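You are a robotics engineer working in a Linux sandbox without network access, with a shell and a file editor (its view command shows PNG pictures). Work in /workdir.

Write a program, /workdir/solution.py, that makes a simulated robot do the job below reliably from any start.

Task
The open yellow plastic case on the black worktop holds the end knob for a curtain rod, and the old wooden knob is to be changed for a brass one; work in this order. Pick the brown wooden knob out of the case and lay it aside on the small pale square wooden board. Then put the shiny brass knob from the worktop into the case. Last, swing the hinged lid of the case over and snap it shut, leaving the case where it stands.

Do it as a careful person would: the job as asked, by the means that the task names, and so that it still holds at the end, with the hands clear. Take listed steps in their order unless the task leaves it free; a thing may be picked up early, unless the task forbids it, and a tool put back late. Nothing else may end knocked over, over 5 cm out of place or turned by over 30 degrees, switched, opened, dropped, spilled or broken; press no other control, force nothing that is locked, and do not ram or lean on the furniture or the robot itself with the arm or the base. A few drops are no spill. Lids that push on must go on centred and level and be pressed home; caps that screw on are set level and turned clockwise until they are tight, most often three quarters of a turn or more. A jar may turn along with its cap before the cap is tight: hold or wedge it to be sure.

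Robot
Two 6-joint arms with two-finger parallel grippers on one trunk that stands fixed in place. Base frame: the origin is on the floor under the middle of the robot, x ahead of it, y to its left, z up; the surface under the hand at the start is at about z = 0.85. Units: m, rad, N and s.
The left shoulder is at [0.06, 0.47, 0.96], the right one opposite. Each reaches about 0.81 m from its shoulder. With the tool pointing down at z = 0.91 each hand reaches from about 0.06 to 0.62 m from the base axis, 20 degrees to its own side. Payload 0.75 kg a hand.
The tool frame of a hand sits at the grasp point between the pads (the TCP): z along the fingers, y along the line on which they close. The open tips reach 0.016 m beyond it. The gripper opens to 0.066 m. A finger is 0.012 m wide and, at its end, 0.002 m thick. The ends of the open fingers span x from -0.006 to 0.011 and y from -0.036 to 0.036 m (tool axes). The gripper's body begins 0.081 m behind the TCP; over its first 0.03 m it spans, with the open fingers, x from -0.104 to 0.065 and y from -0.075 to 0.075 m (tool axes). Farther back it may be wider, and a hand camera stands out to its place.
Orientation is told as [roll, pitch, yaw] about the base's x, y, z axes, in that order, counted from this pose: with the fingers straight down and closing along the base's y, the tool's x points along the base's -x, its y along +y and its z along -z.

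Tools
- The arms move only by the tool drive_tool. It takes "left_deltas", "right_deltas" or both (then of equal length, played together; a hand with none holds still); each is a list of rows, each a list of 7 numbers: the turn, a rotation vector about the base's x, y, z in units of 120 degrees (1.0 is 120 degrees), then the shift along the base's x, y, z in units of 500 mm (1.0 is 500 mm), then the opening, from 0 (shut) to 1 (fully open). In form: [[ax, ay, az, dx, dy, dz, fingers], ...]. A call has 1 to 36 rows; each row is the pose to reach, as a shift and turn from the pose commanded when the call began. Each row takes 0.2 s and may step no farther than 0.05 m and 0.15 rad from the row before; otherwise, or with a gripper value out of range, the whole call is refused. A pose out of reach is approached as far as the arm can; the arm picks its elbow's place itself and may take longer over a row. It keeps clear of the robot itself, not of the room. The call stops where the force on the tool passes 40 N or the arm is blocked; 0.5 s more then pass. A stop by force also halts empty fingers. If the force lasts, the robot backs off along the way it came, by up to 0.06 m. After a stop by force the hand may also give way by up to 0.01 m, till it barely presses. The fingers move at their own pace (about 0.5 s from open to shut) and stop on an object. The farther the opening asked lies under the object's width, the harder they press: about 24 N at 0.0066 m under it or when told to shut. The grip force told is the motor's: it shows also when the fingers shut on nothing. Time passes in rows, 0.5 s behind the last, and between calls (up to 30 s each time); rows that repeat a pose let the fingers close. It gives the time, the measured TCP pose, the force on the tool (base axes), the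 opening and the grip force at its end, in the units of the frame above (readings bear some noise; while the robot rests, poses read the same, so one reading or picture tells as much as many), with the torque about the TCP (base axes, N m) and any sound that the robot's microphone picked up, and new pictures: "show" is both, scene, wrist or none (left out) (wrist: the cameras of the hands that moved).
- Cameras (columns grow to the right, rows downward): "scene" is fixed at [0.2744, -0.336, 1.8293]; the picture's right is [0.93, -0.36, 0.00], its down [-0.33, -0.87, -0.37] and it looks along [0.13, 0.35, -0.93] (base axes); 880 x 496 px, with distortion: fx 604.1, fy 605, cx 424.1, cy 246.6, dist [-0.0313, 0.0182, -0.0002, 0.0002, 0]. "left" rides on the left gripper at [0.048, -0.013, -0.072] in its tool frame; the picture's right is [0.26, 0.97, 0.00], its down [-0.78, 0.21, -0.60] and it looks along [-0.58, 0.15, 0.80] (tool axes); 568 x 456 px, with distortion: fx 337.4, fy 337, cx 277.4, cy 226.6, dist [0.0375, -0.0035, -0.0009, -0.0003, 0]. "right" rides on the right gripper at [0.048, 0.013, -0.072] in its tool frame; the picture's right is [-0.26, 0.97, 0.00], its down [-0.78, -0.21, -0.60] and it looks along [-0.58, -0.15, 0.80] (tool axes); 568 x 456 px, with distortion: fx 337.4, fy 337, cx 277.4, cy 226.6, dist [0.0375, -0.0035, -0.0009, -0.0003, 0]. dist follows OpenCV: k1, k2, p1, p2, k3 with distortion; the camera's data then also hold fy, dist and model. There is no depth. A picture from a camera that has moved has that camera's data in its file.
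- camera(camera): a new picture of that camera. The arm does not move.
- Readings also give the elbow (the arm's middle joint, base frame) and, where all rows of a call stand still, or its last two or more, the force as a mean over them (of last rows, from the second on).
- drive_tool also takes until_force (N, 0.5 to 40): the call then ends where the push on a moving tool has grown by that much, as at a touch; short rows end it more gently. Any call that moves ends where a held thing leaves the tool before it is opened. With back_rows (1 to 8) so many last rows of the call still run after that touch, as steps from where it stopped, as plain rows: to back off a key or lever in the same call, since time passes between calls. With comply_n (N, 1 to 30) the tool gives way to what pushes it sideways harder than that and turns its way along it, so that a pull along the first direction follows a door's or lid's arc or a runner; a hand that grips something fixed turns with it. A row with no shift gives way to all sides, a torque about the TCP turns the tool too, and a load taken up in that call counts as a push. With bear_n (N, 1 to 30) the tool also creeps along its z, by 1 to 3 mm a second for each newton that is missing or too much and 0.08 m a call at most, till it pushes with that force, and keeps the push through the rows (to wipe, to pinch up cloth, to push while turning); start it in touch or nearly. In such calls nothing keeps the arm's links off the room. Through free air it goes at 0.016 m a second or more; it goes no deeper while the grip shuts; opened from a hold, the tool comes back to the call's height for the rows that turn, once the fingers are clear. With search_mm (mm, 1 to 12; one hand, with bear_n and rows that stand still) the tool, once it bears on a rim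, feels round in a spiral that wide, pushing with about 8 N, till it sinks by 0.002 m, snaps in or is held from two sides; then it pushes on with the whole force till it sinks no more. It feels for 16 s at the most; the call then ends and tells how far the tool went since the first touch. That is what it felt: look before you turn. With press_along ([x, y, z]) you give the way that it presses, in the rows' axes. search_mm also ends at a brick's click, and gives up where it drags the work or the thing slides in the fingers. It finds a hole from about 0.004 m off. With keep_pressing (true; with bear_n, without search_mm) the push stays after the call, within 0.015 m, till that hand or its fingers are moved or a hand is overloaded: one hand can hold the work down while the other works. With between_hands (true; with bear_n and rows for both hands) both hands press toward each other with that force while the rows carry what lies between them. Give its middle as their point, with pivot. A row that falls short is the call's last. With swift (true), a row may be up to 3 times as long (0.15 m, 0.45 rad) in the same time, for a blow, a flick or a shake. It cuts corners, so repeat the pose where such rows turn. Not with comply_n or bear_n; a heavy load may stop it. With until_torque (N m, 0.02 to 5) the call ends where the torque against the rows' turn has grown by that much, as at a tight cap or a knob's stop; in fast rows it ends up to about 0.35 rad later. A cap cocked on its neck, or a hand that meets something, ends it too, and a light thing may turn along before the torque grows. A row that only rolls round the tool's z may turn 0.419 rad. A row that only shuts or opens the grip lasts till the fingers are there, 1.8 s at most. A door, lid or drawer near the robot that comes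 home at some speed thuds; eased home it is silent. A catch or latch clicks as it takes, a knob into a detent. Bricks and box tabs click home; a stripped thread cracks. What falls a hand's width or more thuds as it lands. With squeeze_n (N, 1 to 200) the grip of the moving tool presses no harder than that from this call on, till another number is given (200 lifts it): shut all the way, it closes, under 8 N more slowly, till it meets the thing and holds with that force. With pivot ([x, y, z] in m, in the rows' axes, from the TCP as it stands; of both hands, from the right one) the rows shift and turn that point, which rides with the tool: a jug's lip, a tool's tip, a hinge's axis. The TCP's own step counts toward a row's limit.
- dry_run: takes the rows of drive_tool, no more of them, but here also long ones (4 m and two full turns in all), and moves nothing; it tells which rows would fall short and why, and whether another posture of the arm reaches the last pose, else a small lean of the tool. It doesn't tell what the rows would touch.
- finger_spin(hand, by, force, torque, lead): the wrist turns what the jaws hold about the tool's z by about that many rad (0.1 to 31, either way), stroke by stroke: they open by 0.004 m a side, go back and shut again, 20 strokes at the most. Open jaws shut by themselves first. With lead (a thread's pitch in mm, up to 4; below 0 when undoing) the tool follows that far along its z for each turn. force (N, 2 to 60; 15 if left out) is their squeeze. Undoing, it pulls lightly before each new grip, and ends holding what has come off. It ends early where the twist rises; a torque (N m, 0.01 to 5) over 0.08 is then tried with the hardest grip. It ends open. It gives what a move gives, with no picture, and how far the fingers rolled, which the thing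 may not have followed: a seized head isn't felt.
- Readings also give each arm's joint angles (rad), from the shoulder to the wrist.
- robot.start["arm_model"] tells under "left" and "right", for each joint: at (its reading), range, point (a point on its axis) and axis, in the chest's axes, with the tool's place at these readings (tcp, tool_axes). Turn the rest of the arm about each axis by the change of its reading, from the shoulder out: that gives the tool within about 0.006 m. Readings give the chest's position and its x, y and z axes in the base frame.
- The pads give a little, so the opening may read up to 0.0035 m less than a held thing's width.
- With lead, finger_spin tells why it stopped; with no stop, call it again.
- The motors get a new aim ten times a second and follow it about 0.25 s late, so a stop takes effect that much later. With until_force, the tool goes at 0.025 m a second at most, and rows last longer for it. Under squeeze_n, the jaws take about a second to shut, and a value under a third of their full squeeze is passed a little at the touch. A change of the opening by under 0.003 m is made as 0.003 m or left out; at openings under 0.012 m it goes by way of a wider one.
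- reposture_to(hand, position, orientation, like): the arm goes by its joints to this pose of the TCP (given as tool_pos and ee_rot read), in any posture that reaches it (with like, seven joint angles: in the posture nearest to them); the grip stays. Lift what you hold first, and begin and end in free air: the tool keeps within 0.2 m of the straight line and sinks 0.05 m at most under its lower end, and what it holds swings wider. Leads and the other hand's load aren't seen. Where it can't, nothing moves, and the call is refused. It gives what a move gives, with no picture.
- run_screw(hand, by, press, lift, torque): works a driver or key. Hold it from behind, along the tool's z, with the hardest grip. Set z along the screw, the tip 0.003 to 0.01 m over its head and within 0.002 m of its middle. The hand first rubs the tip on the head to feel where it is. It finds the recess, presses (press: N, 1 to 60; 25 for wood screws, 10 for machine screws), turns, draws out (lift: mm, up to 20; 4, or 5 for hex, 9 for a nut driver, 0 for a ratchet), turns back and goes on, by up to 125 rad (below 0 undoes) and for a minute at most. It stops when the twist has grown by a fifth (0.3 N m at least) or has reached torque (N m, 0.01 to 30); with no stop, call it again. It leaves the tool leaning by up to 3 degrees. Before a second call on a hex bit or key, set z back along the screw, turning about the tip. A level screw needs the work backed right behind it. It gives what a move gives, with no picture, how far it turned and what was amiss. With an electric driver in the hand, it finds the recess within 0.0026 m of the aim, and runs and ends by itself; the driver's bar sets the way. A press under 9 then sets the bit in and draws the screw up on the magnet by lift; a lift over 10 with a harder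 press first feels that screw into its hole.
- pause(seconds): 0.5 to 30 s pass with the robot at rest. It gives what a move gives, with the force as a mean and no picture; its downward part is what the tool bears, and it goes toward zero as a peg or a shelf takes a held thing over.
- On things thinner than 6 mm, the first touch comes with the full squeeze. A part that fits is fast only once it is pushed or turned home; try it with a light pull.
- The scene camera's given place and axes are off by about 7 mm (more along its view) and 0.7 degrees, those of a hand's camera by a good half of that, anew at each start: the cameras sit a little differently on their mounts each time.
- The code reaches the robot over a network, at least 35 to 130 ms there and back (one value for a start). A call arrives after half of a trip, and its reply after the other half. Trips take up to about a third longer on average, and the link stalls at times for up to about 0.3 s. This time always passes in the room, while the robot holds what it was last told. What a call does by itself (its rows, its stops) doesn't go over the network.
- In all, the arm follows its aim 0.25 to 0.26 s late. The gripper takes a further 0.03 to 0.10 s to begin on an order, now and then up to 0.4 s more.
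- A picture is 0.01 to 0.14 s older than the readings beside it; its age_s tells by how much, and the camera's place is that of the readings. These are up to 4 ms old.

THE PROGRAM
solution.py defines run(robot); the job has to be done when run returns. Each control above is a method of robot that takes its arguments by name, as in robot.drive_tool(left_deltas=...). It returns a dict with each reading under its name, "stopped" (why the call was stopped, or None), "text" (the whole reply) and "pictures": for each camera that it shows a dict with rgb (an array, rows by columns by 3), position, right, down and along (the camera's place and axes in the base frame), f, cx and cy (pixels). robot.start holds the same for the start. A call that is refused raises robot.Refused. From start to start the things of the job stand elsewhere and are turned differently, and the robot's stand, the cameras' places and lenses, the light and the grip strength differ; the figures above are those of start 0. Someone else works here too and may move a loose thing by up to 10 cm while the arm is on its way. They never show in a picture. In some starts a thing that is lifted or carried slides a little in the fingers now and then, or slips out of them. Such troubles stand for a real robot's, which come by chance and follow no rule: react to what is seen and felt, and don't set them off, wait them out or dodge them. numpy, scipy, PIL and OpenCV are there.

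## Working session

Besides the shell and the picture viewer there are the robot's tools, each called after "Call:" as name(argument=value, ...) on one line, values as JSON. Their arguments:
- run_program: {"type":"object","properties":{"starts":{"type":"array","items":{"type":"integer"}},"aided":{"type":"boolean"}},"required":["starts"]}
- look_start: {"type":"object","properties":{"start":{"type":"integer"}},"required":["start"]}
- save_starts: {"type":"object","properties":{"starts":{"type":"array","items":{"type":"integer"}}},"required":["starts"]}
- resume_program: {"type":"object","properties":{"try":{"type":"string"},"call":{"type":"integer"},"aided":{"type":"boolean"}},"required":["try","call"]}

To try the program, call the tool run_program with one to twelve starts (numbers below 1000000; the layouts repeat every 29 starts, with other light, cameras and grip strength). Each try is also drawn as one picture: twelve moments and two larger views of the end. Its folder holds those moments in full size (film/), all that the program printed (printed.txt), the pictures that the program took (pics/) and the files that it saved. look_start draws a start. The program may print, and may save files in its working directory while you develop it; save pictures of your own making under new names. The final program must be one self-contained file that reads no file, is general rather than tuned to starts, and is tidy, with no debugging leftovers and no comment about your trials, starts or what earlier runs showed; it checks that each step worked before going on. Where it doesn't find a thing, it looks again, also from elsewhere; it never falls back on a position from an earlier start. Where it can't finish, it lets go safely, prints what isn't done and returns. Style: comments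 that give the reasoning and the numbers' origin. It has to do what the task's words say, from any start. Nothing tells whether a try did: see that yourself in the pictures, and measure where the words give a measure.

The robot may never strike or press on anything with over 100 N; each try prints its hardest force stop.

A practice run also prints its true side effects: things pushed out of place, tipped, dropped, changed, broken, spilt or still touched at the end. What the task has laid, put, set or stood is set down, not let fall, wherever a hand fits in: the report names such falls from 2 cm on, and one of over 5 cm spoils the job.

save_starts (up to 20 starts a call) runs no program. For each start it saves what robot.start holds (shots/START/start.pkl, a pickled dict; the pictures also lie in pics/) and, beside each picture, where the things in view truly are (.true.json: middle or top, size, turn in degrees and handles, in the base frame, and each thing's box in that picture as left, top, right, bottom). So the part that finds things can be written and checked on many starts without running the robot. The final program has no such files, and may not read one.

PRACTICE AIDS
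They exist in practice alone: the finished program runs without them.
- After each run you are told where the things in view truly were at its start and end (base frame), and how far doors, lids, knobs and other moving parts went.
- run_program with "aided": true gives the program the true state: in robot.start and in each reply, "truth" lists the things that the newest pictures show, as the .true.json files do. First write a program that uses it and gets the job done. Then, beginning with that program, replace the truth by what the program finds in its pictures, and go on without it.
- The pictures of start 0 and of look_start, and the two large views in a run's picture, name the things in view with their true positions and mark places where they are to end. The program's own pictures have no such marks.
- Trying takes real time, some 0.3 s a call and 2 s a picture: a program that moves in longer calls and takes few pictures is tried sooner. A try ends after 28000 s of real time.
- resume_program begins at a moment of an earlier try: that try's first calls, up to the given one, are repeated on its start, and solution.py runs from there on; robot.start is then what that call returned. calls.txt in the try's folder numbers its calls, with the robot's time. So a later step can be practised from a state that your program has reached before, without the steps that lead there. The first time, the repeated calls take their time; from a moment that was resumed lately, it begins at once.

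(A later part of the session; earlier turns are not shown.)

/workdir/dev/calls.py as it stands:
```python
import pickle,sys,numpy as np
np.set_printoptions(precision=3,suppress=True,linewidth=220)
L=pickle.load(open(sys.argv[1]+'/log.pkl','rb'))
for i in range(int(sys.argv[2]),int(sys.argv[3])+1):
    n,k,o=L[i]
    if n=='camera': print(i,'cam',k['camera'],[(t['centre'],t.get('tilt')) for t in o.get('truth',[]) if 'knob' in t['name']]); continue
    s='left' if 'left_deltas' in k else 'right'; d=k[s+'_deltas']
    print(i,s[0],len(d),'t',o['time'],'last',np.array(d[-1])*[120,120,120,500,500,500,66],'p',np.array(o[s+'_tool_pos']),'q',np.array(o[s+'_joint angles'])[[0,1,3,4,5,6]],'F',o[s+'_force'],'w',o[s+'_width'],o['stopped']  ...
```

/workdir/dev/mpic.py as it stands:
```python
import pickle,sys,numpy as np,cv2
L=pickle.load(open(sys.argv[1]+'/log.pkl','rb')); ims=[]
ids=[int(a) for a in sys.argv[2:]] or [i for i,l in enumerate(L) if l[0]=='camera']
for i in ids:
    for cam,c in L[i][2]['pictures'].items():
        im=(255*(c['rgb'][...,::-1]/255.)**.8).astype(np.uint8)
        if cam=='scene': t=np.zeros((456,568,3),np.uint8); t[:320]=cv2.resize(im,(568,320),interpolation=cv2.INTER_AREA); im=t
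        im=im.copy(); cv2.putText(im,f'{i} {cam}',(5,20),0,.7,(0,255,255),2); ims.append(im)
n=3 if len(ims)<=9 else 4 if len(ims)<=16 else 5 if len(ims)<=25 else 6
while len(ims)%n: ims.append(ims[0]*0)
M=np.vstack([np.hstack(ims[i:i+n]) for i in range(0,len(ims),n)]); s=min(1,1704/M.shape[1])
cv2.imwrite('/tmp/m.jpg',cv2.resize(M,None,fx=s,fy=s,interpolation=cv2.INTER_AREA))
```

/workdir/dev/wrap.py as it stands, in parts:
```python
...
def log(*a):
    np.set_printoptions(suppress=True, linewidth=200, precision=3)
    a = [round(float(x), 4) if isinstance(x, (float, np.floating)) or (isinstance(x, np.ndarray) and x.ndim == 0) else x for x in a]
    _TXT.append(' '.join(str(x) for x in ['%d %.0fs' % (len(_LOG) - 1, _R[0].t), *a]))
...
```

```bash
cd /workdir; for s in 28 33; do echo == $s; cut -c1-120 runs/009_start$s/log.txt; done; for s in 46 8 9 43; do echo == $s; grep -v ' pick ' runs/009_start$s/log.txt | cut -c1-130; done; python3 dev/calls.py runs/009_start28 30 48 | cut -c1-230; python3 dev/mpic.py runs/009_start28
```

```text
== 28
5 6s plan wooden knob [ 0.55   0.05  -1.571  0.   ] right 5.3344 [36.707 40.   ] 0.044 pale board
8 14s pick wooden knob True [ -0.618  -1.438 110.849] [ 0.55   0.05  -1.571  0.   ] [0. 0. 0.] [0. 0. 0.]
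10 16s pick wooden knob True [-2.895 -1.299 54.372] [ 0.55   0.05  -1.571  0.   ] [0. 0. 0.] [0. 0. 0.]
12 18s pick wooden knob True [-2.222  1.582 19.033] [ 0.55   0.05  -1.571  0.   ] [0. 0. 0.] [0. 0. 0.]
14 20s pick wooden knob True [ 0.345  0.608 -0.435] [ 0.55   0.05  -1.571  0.   ] [0. 0. 0.] [0. 0. 0.]
15 21s width 0.0278
19 30s put [-11.842  40.   ] 0.066 [-0. -0.  0.] 0.5042
24 35s down 0.003 0.0066
29 44s plan brass knob [0.462 0.154 1.868 0.   ] left 3.6067 [-58.177  60.   ] 0.066 None
32 50s pick brass knob True [ -1.912  -0.75  110.645] [0.462 0.154 1.868 0.   ] [0. 0. 0.] [0. 0. 0.]
34 52s pick brass knob True [-2.641  0.429 55.288] [0.462 0.154 1.868 0.   ] [0. 0. 0.] [0. 0. 0.]
36 54s pick brass knob True [-2.194 -1.455 19.115] [0.462 0.154 1.868 0.   ] [0. 0. 0.] [0. 0. 0.]
38 56s pick brass knob True [-0.116  1.311  0.129] [0.463 0.154 1.902 0.   ] [0. 0. 0.] [0. 0. 0.]
39 58s width 0.0278
42 67s   !! left hand out of reach, approached as far as the arm can: row 7 (row 7: the arm can't take that pose from th
43 72s   !! left hand out of reach, approached as far as the arm can: row 19 (row 19: the arm would meet the robot's bod
44 76s   !! left hand out of reach, approached as far as the arm can: row 17 (row 17: the arm would meet the robot's bod
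44 76s down 0.003 0.0658
45 77s   !! None thud, thud, thud
46 78s   !! left hand out of reach, approached as far as the arm can: row 3 (row 3: the arm can't take that pose from th
48 80s tilted [0.052, 0.403, 0.014] 79
48 80s cpu 5.62
== 33
5 7s plan wooden knob [ 0.5    0.    -1.571  0.   ] right 0.7038 [76.889 26.   ] 0.066 pale board
8 16s pick wooden knob True [ -1.165   0.335 105.446] [ 0.5    0.    -1.571  0.   ] [0. 0. 0.] [0. 0. 0.]
10 17s pick wooden knob True [ 24.44  -57.624  51.717] [ 0.553 -0.036 -1.623  0.   ] [0. 0. 0.] [0. 0. 0.]
12 19s cpu 4.2591
== 46
5 4s plan wooden knob [ 0.5   -0.05  -1.571  0.   ] right 0.1706 [73.654 20.   ] 0.066 pale board
14 18s plan wooden knob [ 0.563 -0.047 -1.606  0.   ] right 1.6389 [20.05 32.  ] 0.044 pale board
23 31s width 0.0283
27 41s put [-21.447  32.   ] 0.066 [0. 0. 0.] 0.3701
32 45s down 0.003 0.0032
39 57s plan brass knob [ 0.421  0.068 -0.506  0.   ] left 1.7115 [-88.075  60.   ] 0.066 None
48 69s width 0.0255
52 85s put [-21.591  60.   ] 0.066 [-0.175  0.03   0.   ] 0.9513
57 90s down 0.003 0.0004
58 91s down 0.007 0.0013
59 92s down 0.011 0.0043
62 97s plan brass knob [ 0.316 -0.027  0.611  0.   ] right 0.1212 [39.962 20.   ] 0.066 yellow case
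72 122s width 0.0278
75 129s put [73.654 20.   ] 0.066 [-0.  0.  0.] 0.1706
80 134s down 0.003 0.0044
86 144s lid [ 0.5  -0.05  0.  ] 105.0
87 149s swing left 0.4532 [ 0.114 -0.633 -0.766]
94 162s lid [ 0.5  -0.05  0.  ] 2.6
95 166s press right 0.195 [ 0.26   0.222 -0.94 ]
98 170s pressing 0.005 [0.102 1.414 6.697] [16.4 15.   6.9] None
99 172s pressing 0.015 [1.102 1.914 5.497] [10.3  7.7 21.1] None
100 174s pressing 0.025 [2.202 2.314 5.397] [ 4.7  4.1 23.5] None
101 176s   !! None click
101 176s pressing 0.035 [2.802 1.514 2.097] [-13.1 -10.5  19.1] click
103 178s lid [ 0.501 -0.049  0.   ] -0.0
104 183s cpu 24.0289
== 8
5 7s plan wooden knob [ 0.55   0.05  -1.571  0.   ] right 5.3397 [36.69 40.  ] 0.044 pale board
14 20s width 0.0277
18 29s put [85.011 40.   ] 0.066 [ 0. -0.  0.] 0.5046
23 34s down 0.003 0.0081
28 42s plan brass knob [0.509 0.355 1.169 0.   ] left 0.3639 [-64.36  32.  ] 0.066 yellow case
37 56s width 0.0277
42 68s put [ 9.41 32.  ] 0.044 [-0.  0.  0.] 2.472
47 72s down 0.003 0.0069
53 82s lid [0.55 0.05 0.  ] 105.0
54 87s swing left 0.4071 [ 0.096 -0.58  -0.809]
61 99s lid [0.55 0.05 0.  ] 2.6
62 104s press left 1.296 [ 0.537 -0.354 -0.766]
65 107s pressing 0.005 [ 0.928 -0.975  6.972] [ 11.7 -11.8  13. ] None
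66 109s pressing 0.015 [ 1.328 -1.775  6.472] [ 11.2 -12.1  14.2] None
67 111s pressing 0.025 [ 1.628 -2.075  6.372] [-13.7  14.5   9.9] None
68 114s   !! None click
68 114s pressing 0.035 [ 2.728 -4.575  2.972] [ 0.7 -1.3 16.8] click
70 116s lid [0.553 0.047 0.   ] -0.0
72 122s cpu 12.0433
== 9
5 7s plan wooden knob [ 0.5   -0.1   -1.571  0.   ] right 0.1569 [70.054 20.   ] 0.066 pale board
14 21s width 0.026
17 29s put [75.043 20.   ] 0.066 [-0.  0.  0.] 0.2179
22 34s down 0.003 0.0039
27 42s plan brass knob [0.404 0.158 0.716 0.   ] right 2.2163 [41.28 40.  ] 0.066 yellow case
38 60s plan brass knob [0.406 0.161 0.803 0.   ] right 1.9432 [41.255 44.   ] 0.066 yellow case
49 76s width 0.0279
54 87s put [90.054 44.   ] 0.066 [-0.  0.  0.] 2.2719
59 92s down 0.003 0.0174
65 102s lid [ 0.499 -0.102  0.   ] 105.0
67 108s swing left 0.7341 [ 0.224 -0.709 -0.669]
74 121s lid [ 0.499 -0.102  0.   ] 2.6
75 125s press right 0.0842 [ 0.14   0.103 -0.985]
78 128s pressing 0.005 [-0.734  0.71   4.348] [15.9 13.   5.6] None
79 130s pressing 0.015 [0.166 0.41  3.048] [ 8.4  7.7 20. ] None
80 132s pressing 0.025 [1.366 1.11  3.348] [-0.8 -0.3 21.7] None
81 134s   !! None click
81 134s pressing 0.035 [2.666 0.81  0.048] [-3.2 -0.7 23.6] click
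83 136s lid [ 0.502 -0.1    0.017] -0.0
84 141s cpu 20.1033
== 43
5 6s plan wooden knob [ 0.5    0.    -1.571  0.   ] right 0.7103 [76.901 26.   ] 0.066 pale board
12 18s plan wooden knob [ 0.447 -0.018 -1.553  0.   ] right 2.654 [99.444 20.   ] 0.044 pale board
21 30s width 0.0272
24 38s put [88.441 20.   ] 0.066 [-0.  0.  0.] 0.262
29 42s down 0.003 0.0001
30 44s down 0.007 0.0029
31 45s down 0.011 0.0034
36 53s plan brass knob [ 0.374  0.101 -1.99   0.   ] right 2.0235 [21.205 44.   ] 0.044 yellow case
46 71s width 0.0264
51 82s put [86.901 44.   ] 0.066 [-0.  0.  0.] 2.6432
56 87s down 0.003 0.0029
57 88s down 0.007 0.0072
63 98s lid [ 0.499 -0.002 -0.017] 105.0
64 104s swing left 0.3743 [ 0.119 -0.516 -0.848]
71 116s lid [ 0.499 -0.002 -0.017] 2.6
72 121s press right 0.3565 [ 0.315  0.305 -0.899]
75 124s pressing 0.005 [0.241 2.072 8.466] [ 8.1  9.7 13.6] None
76 126s pressing 0.015 [0.941 2.572 7.066] [ 6.6  7.1 16.3] None
77 128s   !! None click
77 128s pressing 0.025 [1.941 3.072 4.566] [-4.8 -3.3 17.1] click
79 130s lid [ 0.501  0.    -0.017] -0.0
81 135s cpu 17.9393
30 l 14 t 49.2 last [ -25.241  -44.959  -54.222  139.697 -194.207 -181.639   66.   ] p [0.381 0.277 0.951] q [ 0.194 -0.115  2.463  1.613  0.691 -2.133] F [-9.3, 1.0, 1.6] w 0.0659  
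31 l 3 t 50.4 last [ -0.089  -1.567   0.748  29.966 -39.987 -21.884  66.   ] p [0.411 0.238 0.93 ] q [ 0.316  0.056  2.36   1.838  0.618 -2.3  ] F [-9.1, 5.6, 2.0] w 0.0659  
32 cam left [([0.39, -0.22, 0.876], 0), ([0.462, 0.154, 0.864], 0)]
33 l 5 t 52.2 last [ -0.237  -0.365   0.263  23.863 -42.099 -27.925  66.   ] p [0.435 0.197 0.901] q [ 0.421  0.229  2.251  2.063  0.579 -2.464] F [-9.9, 6.2, 3.4] w 0.0659  
34 cam left [([0.39, -0.22, 0.876], 0), ([0.462, 0.154, 0.864], 0)]
35 l 6 t 54.2 last [ -0.022  -0.142  -0.223  16.908 -26.703 -16.015  66.   ] p [0.453 0.171 0.884] q [ 0.466  0.342  2.152  2.136  0.564 -2.519] F [-9.2, 6.8, 6.0] w 0.0659  
36 cam left [([0.39, -0.22, 0.876], 0), ([0.462, 0.154, 0.864], 0)]
37 l 4 t 55.8 last [ -0.178   0.281   0.124   7.913 -15.726  -7.948  66.   ] p [0.461 0.155 0.876] q [ 0.497  0.393  2.094  2.168  0.543 -2.519] F [-9.3, 6.1, 4.8] w 0.0659  
38 cam left [([0.39, -0.22, 0.876], 0), ([0.463, 0.154, 0.864], 0)]
39 l 4 t 58.1 last [0. 0. 0. 0. 0. 0. 0.] p [0.461 0.154 0.876] q [ 0.499  0.394  2.093  2.168  0.543 -2.52 ] F [-6.8, 4.0, 4.0] w 0.0278  
40 l 5 t 59.8 last [ -0.75   -1.204  -0.167 -14.462  23.145  27.943   0.   ] p [0.447 0.176 0.892] q [ 0.463  0.302  2.178  2.122  0.56  -2.503] F [10.3, -7.0, -7.7] w 0.0278  
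41 l 19 t 64.7 last [   1.323   -0.273    0.003 -165.115  260.631  175.194    0.   ] p [0.286 0.437 1.078] q [-0.714 -0.583  2.388  1.047  1.593 -1.857] F [2.3, -2.1, -7.8] w 0.0278  
42 l 20 t 67.2 last [  -0.836    0.564   47.469 -242.774 -293.096  -15.347    0.   ] p [0.208 0.345 1.078] q [ 0.431 -1.279  2.606  0.368  0.81  -0.435] F [3.3, 0.9, 5.4] w 0.0278  
43 l 26 t 71.6 last [   0.29     1.124    0.149   -2.716    1.345 -199.537    0.   ] p [0.205 0.344 0.937] q [ 0.438 -1.318  3.087  0.709  0.419 -0.834] F [-5.3, 3.3, 5.2] w 0.0278  
44 l 19 t 75.7 last [  0.085  -0.068   0.091  -0.167   0.558 -10.306   0.   ] p [0.204 0.343 0.938] q [ 0.492 -1.328  3.086  0.604  0.398 -0.707] F [-8.9, 6.9, 6.3] w 0.0278  
45 l 4 t 77.3 last [ 0.  0.  0.  0.  0.  0. 44.] p [0.205 0.343 0.936] q [ 0.483 -1.319  3.089  0.623  0.393 -0.731] F [-5.7, 3.0, 0.2] w 0.0438  
46 l 9 t 78.5 last [ -1.601  -1.731  -0.393 -60.129  50.902 115.799  44.   ] p [0.197 0.349 1.007] q [ 0.312 -1.442  2.868  0.56   0.757 -0.661] F [6.3, -3.4, -7.2] w 0.0438  
47 l 4 t 80.2 last [ 0.  0.  0.  0.  0.  0. 66.] p [0.197 0.349 1.008] q [ 0.312 -1.442  2.866  0.56   0.757 -0.661] F [5.6, -2.0, -6.2] w 0.0659  
48 cam left [([0.39, -0.22, 0.876], 0), ([0.052, 0.403, 0.014], 79)]
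```

View /tmp/m.jpg

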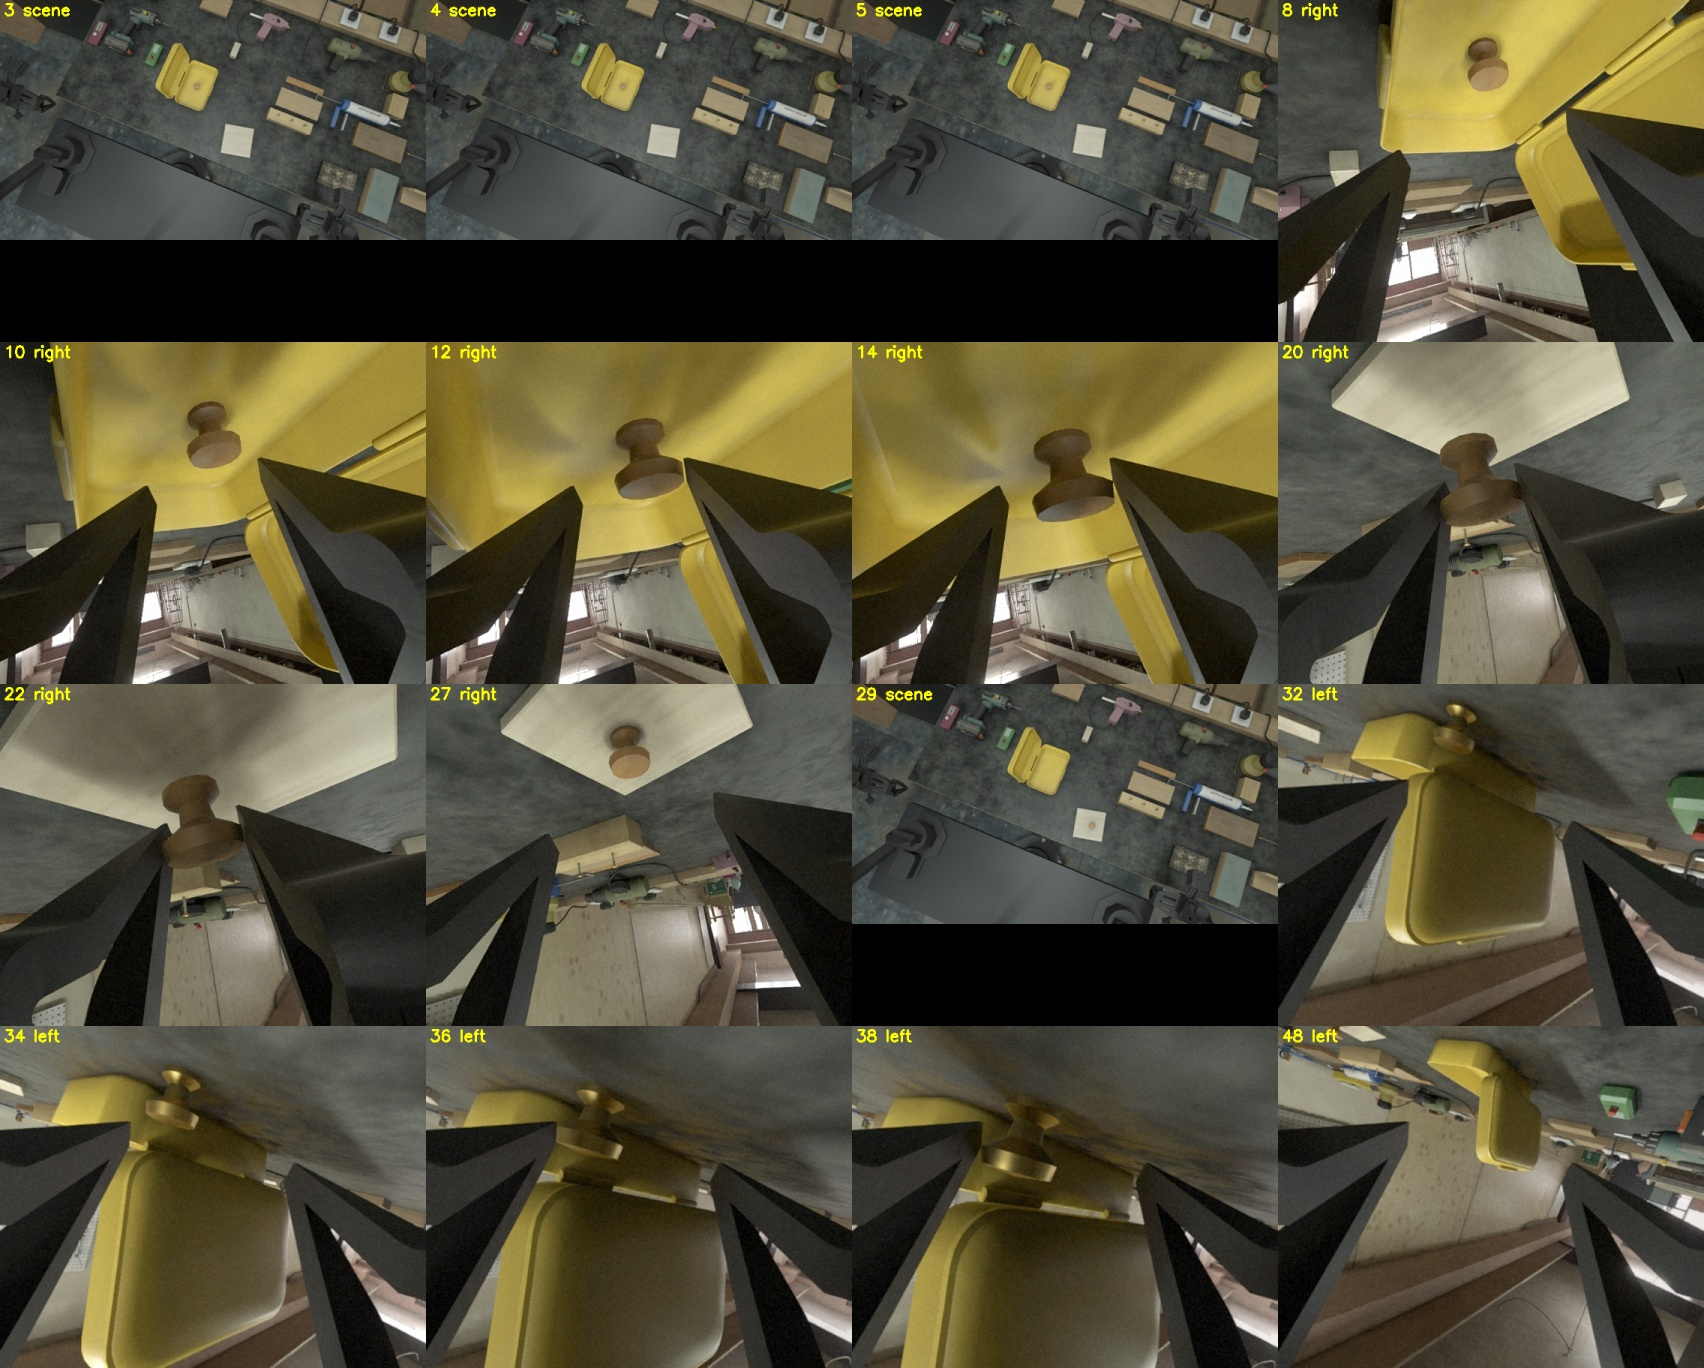

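```bash
cd /workdir; python3 dev/calls.py runs/009_start43 24 35 | cut -c1-215; python3 - <<'E'
import pickle
L=pickle.load(open('/workdir/runs/009_start43/log.pkl','rb'))
for i in range(20,37):
    print(i,[t['centre'] for t in L[i][2].get('truth',[]) if 'ash' in t['name']],end=' ')
E
echo; python3 dev/calls.py runs/009_start9 53 62 | cut -c1-215; grep pick runs/009_start9/log.txt | cut -c1-100 | sed -n 5,14p; python3 dev/mpic.py runs/009_start9 29 33 35 55 57 62
```

```text
24 r 18 t 37.6 last [   1.018    0.238  -11.156 -131.878 -300.534  -11.009    0.   ] p [ 0.328 -0.348  0.977] q [ 0.178 -0.244  2.166  0.405  1.155 -1.518] F [13.1, 4.2, 0.9] w 0.027  
25 cam right [([0.328, -0.346, 0.968], 3), ([0.374, 0.101, 0.864], 0)]
26 r 7 t 39.7 last [ -2.324   2.393   0.212   0.086  17.75  -75.609   0.   ] p [ 0.325 -0.331  0.909] q [ 0.262 -0.117  2.281  0.424  0.92  -1.531] F [2.4, -1.2, 6.9] w 0.027  
27 cam right [([0.325, -0.329, 0.9], 1), ([0.374, 0.101, 0.864], 0)]
28 r 3 t 41.0 last [ -0.042  -0.114   0.102   2.357   7.934 -13.517   0.   ] p [ 0.328 -0.324  0.895] q [ 0.284 -0.07   2.286  0.442  0.866 -1.538] F [2.1, -1.4, 6.6] w 0.027  
29 r 4 t 42.4 last [ -0.011  -0.001  -0.007  -0.228  -0.106 -10.962   0.   ] p [ 0.327 -0.323  0.885] q [ 0.288 -0.049  2.304  0.454  0.831 -1.552] F [1.7, -1.1, 9.9] w 0.027  
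30 r 3 t 43.6 last [-0.004 -0.001 -0.053  0.047 -0.277 -3.986  0.   ] p [ 0.328 -0.323  0.884] q [ 0.288 -0.045  2.306  0.461  0.822 -1.562] F [-0.4, -0.5, 13.0] w 0.0267  
31 r 3 t 44.8 last [-0.004 -0.     0.018 -0.135  0.056 -3.985  0.   ] p [ 0.328 -0.322  0.88 ] q [ 0.291 -0.037  2.311  0.469  0.806 -1.571] F [-0.4, -2.0, 15.3] w 0.0255  
32 r 4 t 46.3 last [ 0.  0.  0.  0.  0.  0. 66.] p [ 0.328 -0.32   0.881] q [ 0.293 -0.037  2.311  0.475  0.808 -1.576] F [-4.4, -0.7, 15.5] w 0.0646  
33 r 9 t 48.7 last [  0.645  -2.449   0.192   2.574 -36.372 119.827  66.   ] p [ 0.328 -0.359  0.984] q [ 0.157 -0.248  2.138  0.372  1.206 -1.522] F [0.6, 1.7, -9.3] w 0.0655  
34 cam right [([0.343, -0.321, 0.876], 0), ([0.374, 0.101, 0.864], 0)]
35 r 16 t 52.8 last [  -4.541    8.84   -89.123  -81.879 -111.285  144.478   66.   ] p [ 0.25  -0.469  1.134] q [-0.003 -0.641  1.892  0.009  1.705 -0.002] F [1.5, 1.6, -8.1] w 0.0655  
20 [[0.328, -0.325, 0.856]] 21 [[0.328, -0.325, 0.856]] 22 [[0.328, -0.325, 0.856]] 23 [[0.328, -0.325, 0.856]] 24 [[0.328, -0.325, 0.856]] 25 [[0.328, -0.325, 0.856]] 26 [[0.328, -0.325, 0.856]] 27 [[0.328, -0.325, 0.856]] 28 [[0.328, -0.325, 0.856]] 29 [[0.328, -0.325, 0.856]] 30 [[0.328, -0.325, 0.856]] 31 [[0.328, -0.325, 0.856]] 32 [[0.344, -0.325, 0.856]] 33 [[0.344, -0.325, 0.856]] 34 [[0.344, -0.325, 0.856]] 35 [[0.344, -0.325, 0.856]] 36 [[0.344, -0.325, 0.856]] 
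53 r 13 t 85.7 last [  -2.133   -0.033   24.956  172.916 -156.137  -23.824    0.   ] p [ 0.5   -0.179  0.964] q [ 0.328  0.45   1.454  0.834  1.121 -1.581] F [-16.7, -5.3, -2.2] w 0.0276  
54 r 3 t 86.8 last [ -0.314  -0.518  -0.471  -1.524  29.073 -30.711   0.   ] p [ 0.501 -0.152  0.934] q [ 0.386  0.51   1.456  0.855  1.026 -1.592] F [-4.7, -3.0, 4.0] w 0.0276  
55 cam right [([0.334, -0.351, 0.876], 0), ([0.499, -0.15, 0.908], 5)]
56 r 6 t 88.7 last [ -0.119  -0.35    0.065  -0.066  34.787 -34.97    0.   ] p [ 0.499 -0.117  0.896] q [ 0.456  0.606  1.424  0.881  0.937 -1.599] F [-14.2, -7.8, 2.4] w 0.0276  
57 cam right [([0.334, -0.351, 0.876], 0), ([0.496, -0.114, 0.87], 6)]
58 r 4 t 90.2 last [ 0.097 -0.007 -0.002  0.825 16.805 -7.961  0.   ] p [ 0.502 -0.101  0.895] q [ 0.48   0.632  1.384  0.887  0.92  -1.585] F [-13.2, -8.9, 6.9] w 0.0276  
59 r 6 t 92.0 last [ -0.352   0.581   0.072  -3.367  -1.795 -15.337   0.   ] p [ 0.503 -0.099  0.895] q [ 0.482  0.632  1.393  0.913  0.901 -1.609] F [-2.4, -4.2, 14.4] w 0.0276  
60 r 4 t 94.0 last [ 0.  0.  0.  0.  0.  0. 66.] p [ 0.5   -0.1    0.879] q [ 0.483  0.66   1.395  0.906  0.899 -1.609] F [0.2, -1.3, 6.7] w 0.0654  
61 r 9 t 96.4 last [  0.785  -1.707   0.007   1.548 -78.265  97.717  66.   ] p [ 0.5   -0.176  0.955] q [ 0.339  0.459  1.468  0.831  1.091 -1.592] F [15.1, 6.6, -4.3] w 0.0657  
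62 cam right [([0.334, -0.351, 0.876], 0), ([0.5, -0.099, 0.868], 0)]
30 53s pick brass knob True [ -0.701  -0.233 110.549] [0.404 0.158 0.716 0.   ] [0. 0. 0.] [0. 0. 0.
32 55s pick brass knob True [-2.85  -1.156 53.425] [0.404 0.158 0.716 0.   ] [0. 0. 0.] [0. 0. 0.]
34 57s pick brass knob True [-1.469  1.214 19.562] [0.404 0.158 0.716 0.   ] [0. 0. 0.] [0. 0. 0.]
36 59s pick brass knob True [-2.376  0.896  1.446] [0.406 0.161 0.803 0.   ] [0. 0. 0.] [0. 0. 0.]
42 69s pick brass knob True [  6.798  -0.529 115.378] [0.406 0.161 0.803 0.   ] [0. 0. 0.] [0. 0. 0.
44 71s pick brass knob True [-3.229  0.741 57.991] [0.406 0.161 0.803 0.   ] [0. 0. 0.] [0. 0. 0.]
46 73s pick brass knob True [ 0.23  -0.949 18.366] [0.406 0.161 0.803 0.   ] [0. 0. 0.] [0. 0. 0.]
48 74s pick brass knob True [-2.075  2.751  2.295] [0.408 0.164 0.838 0.   ] [0. 0. 0.] [0. 0. 0.]
```

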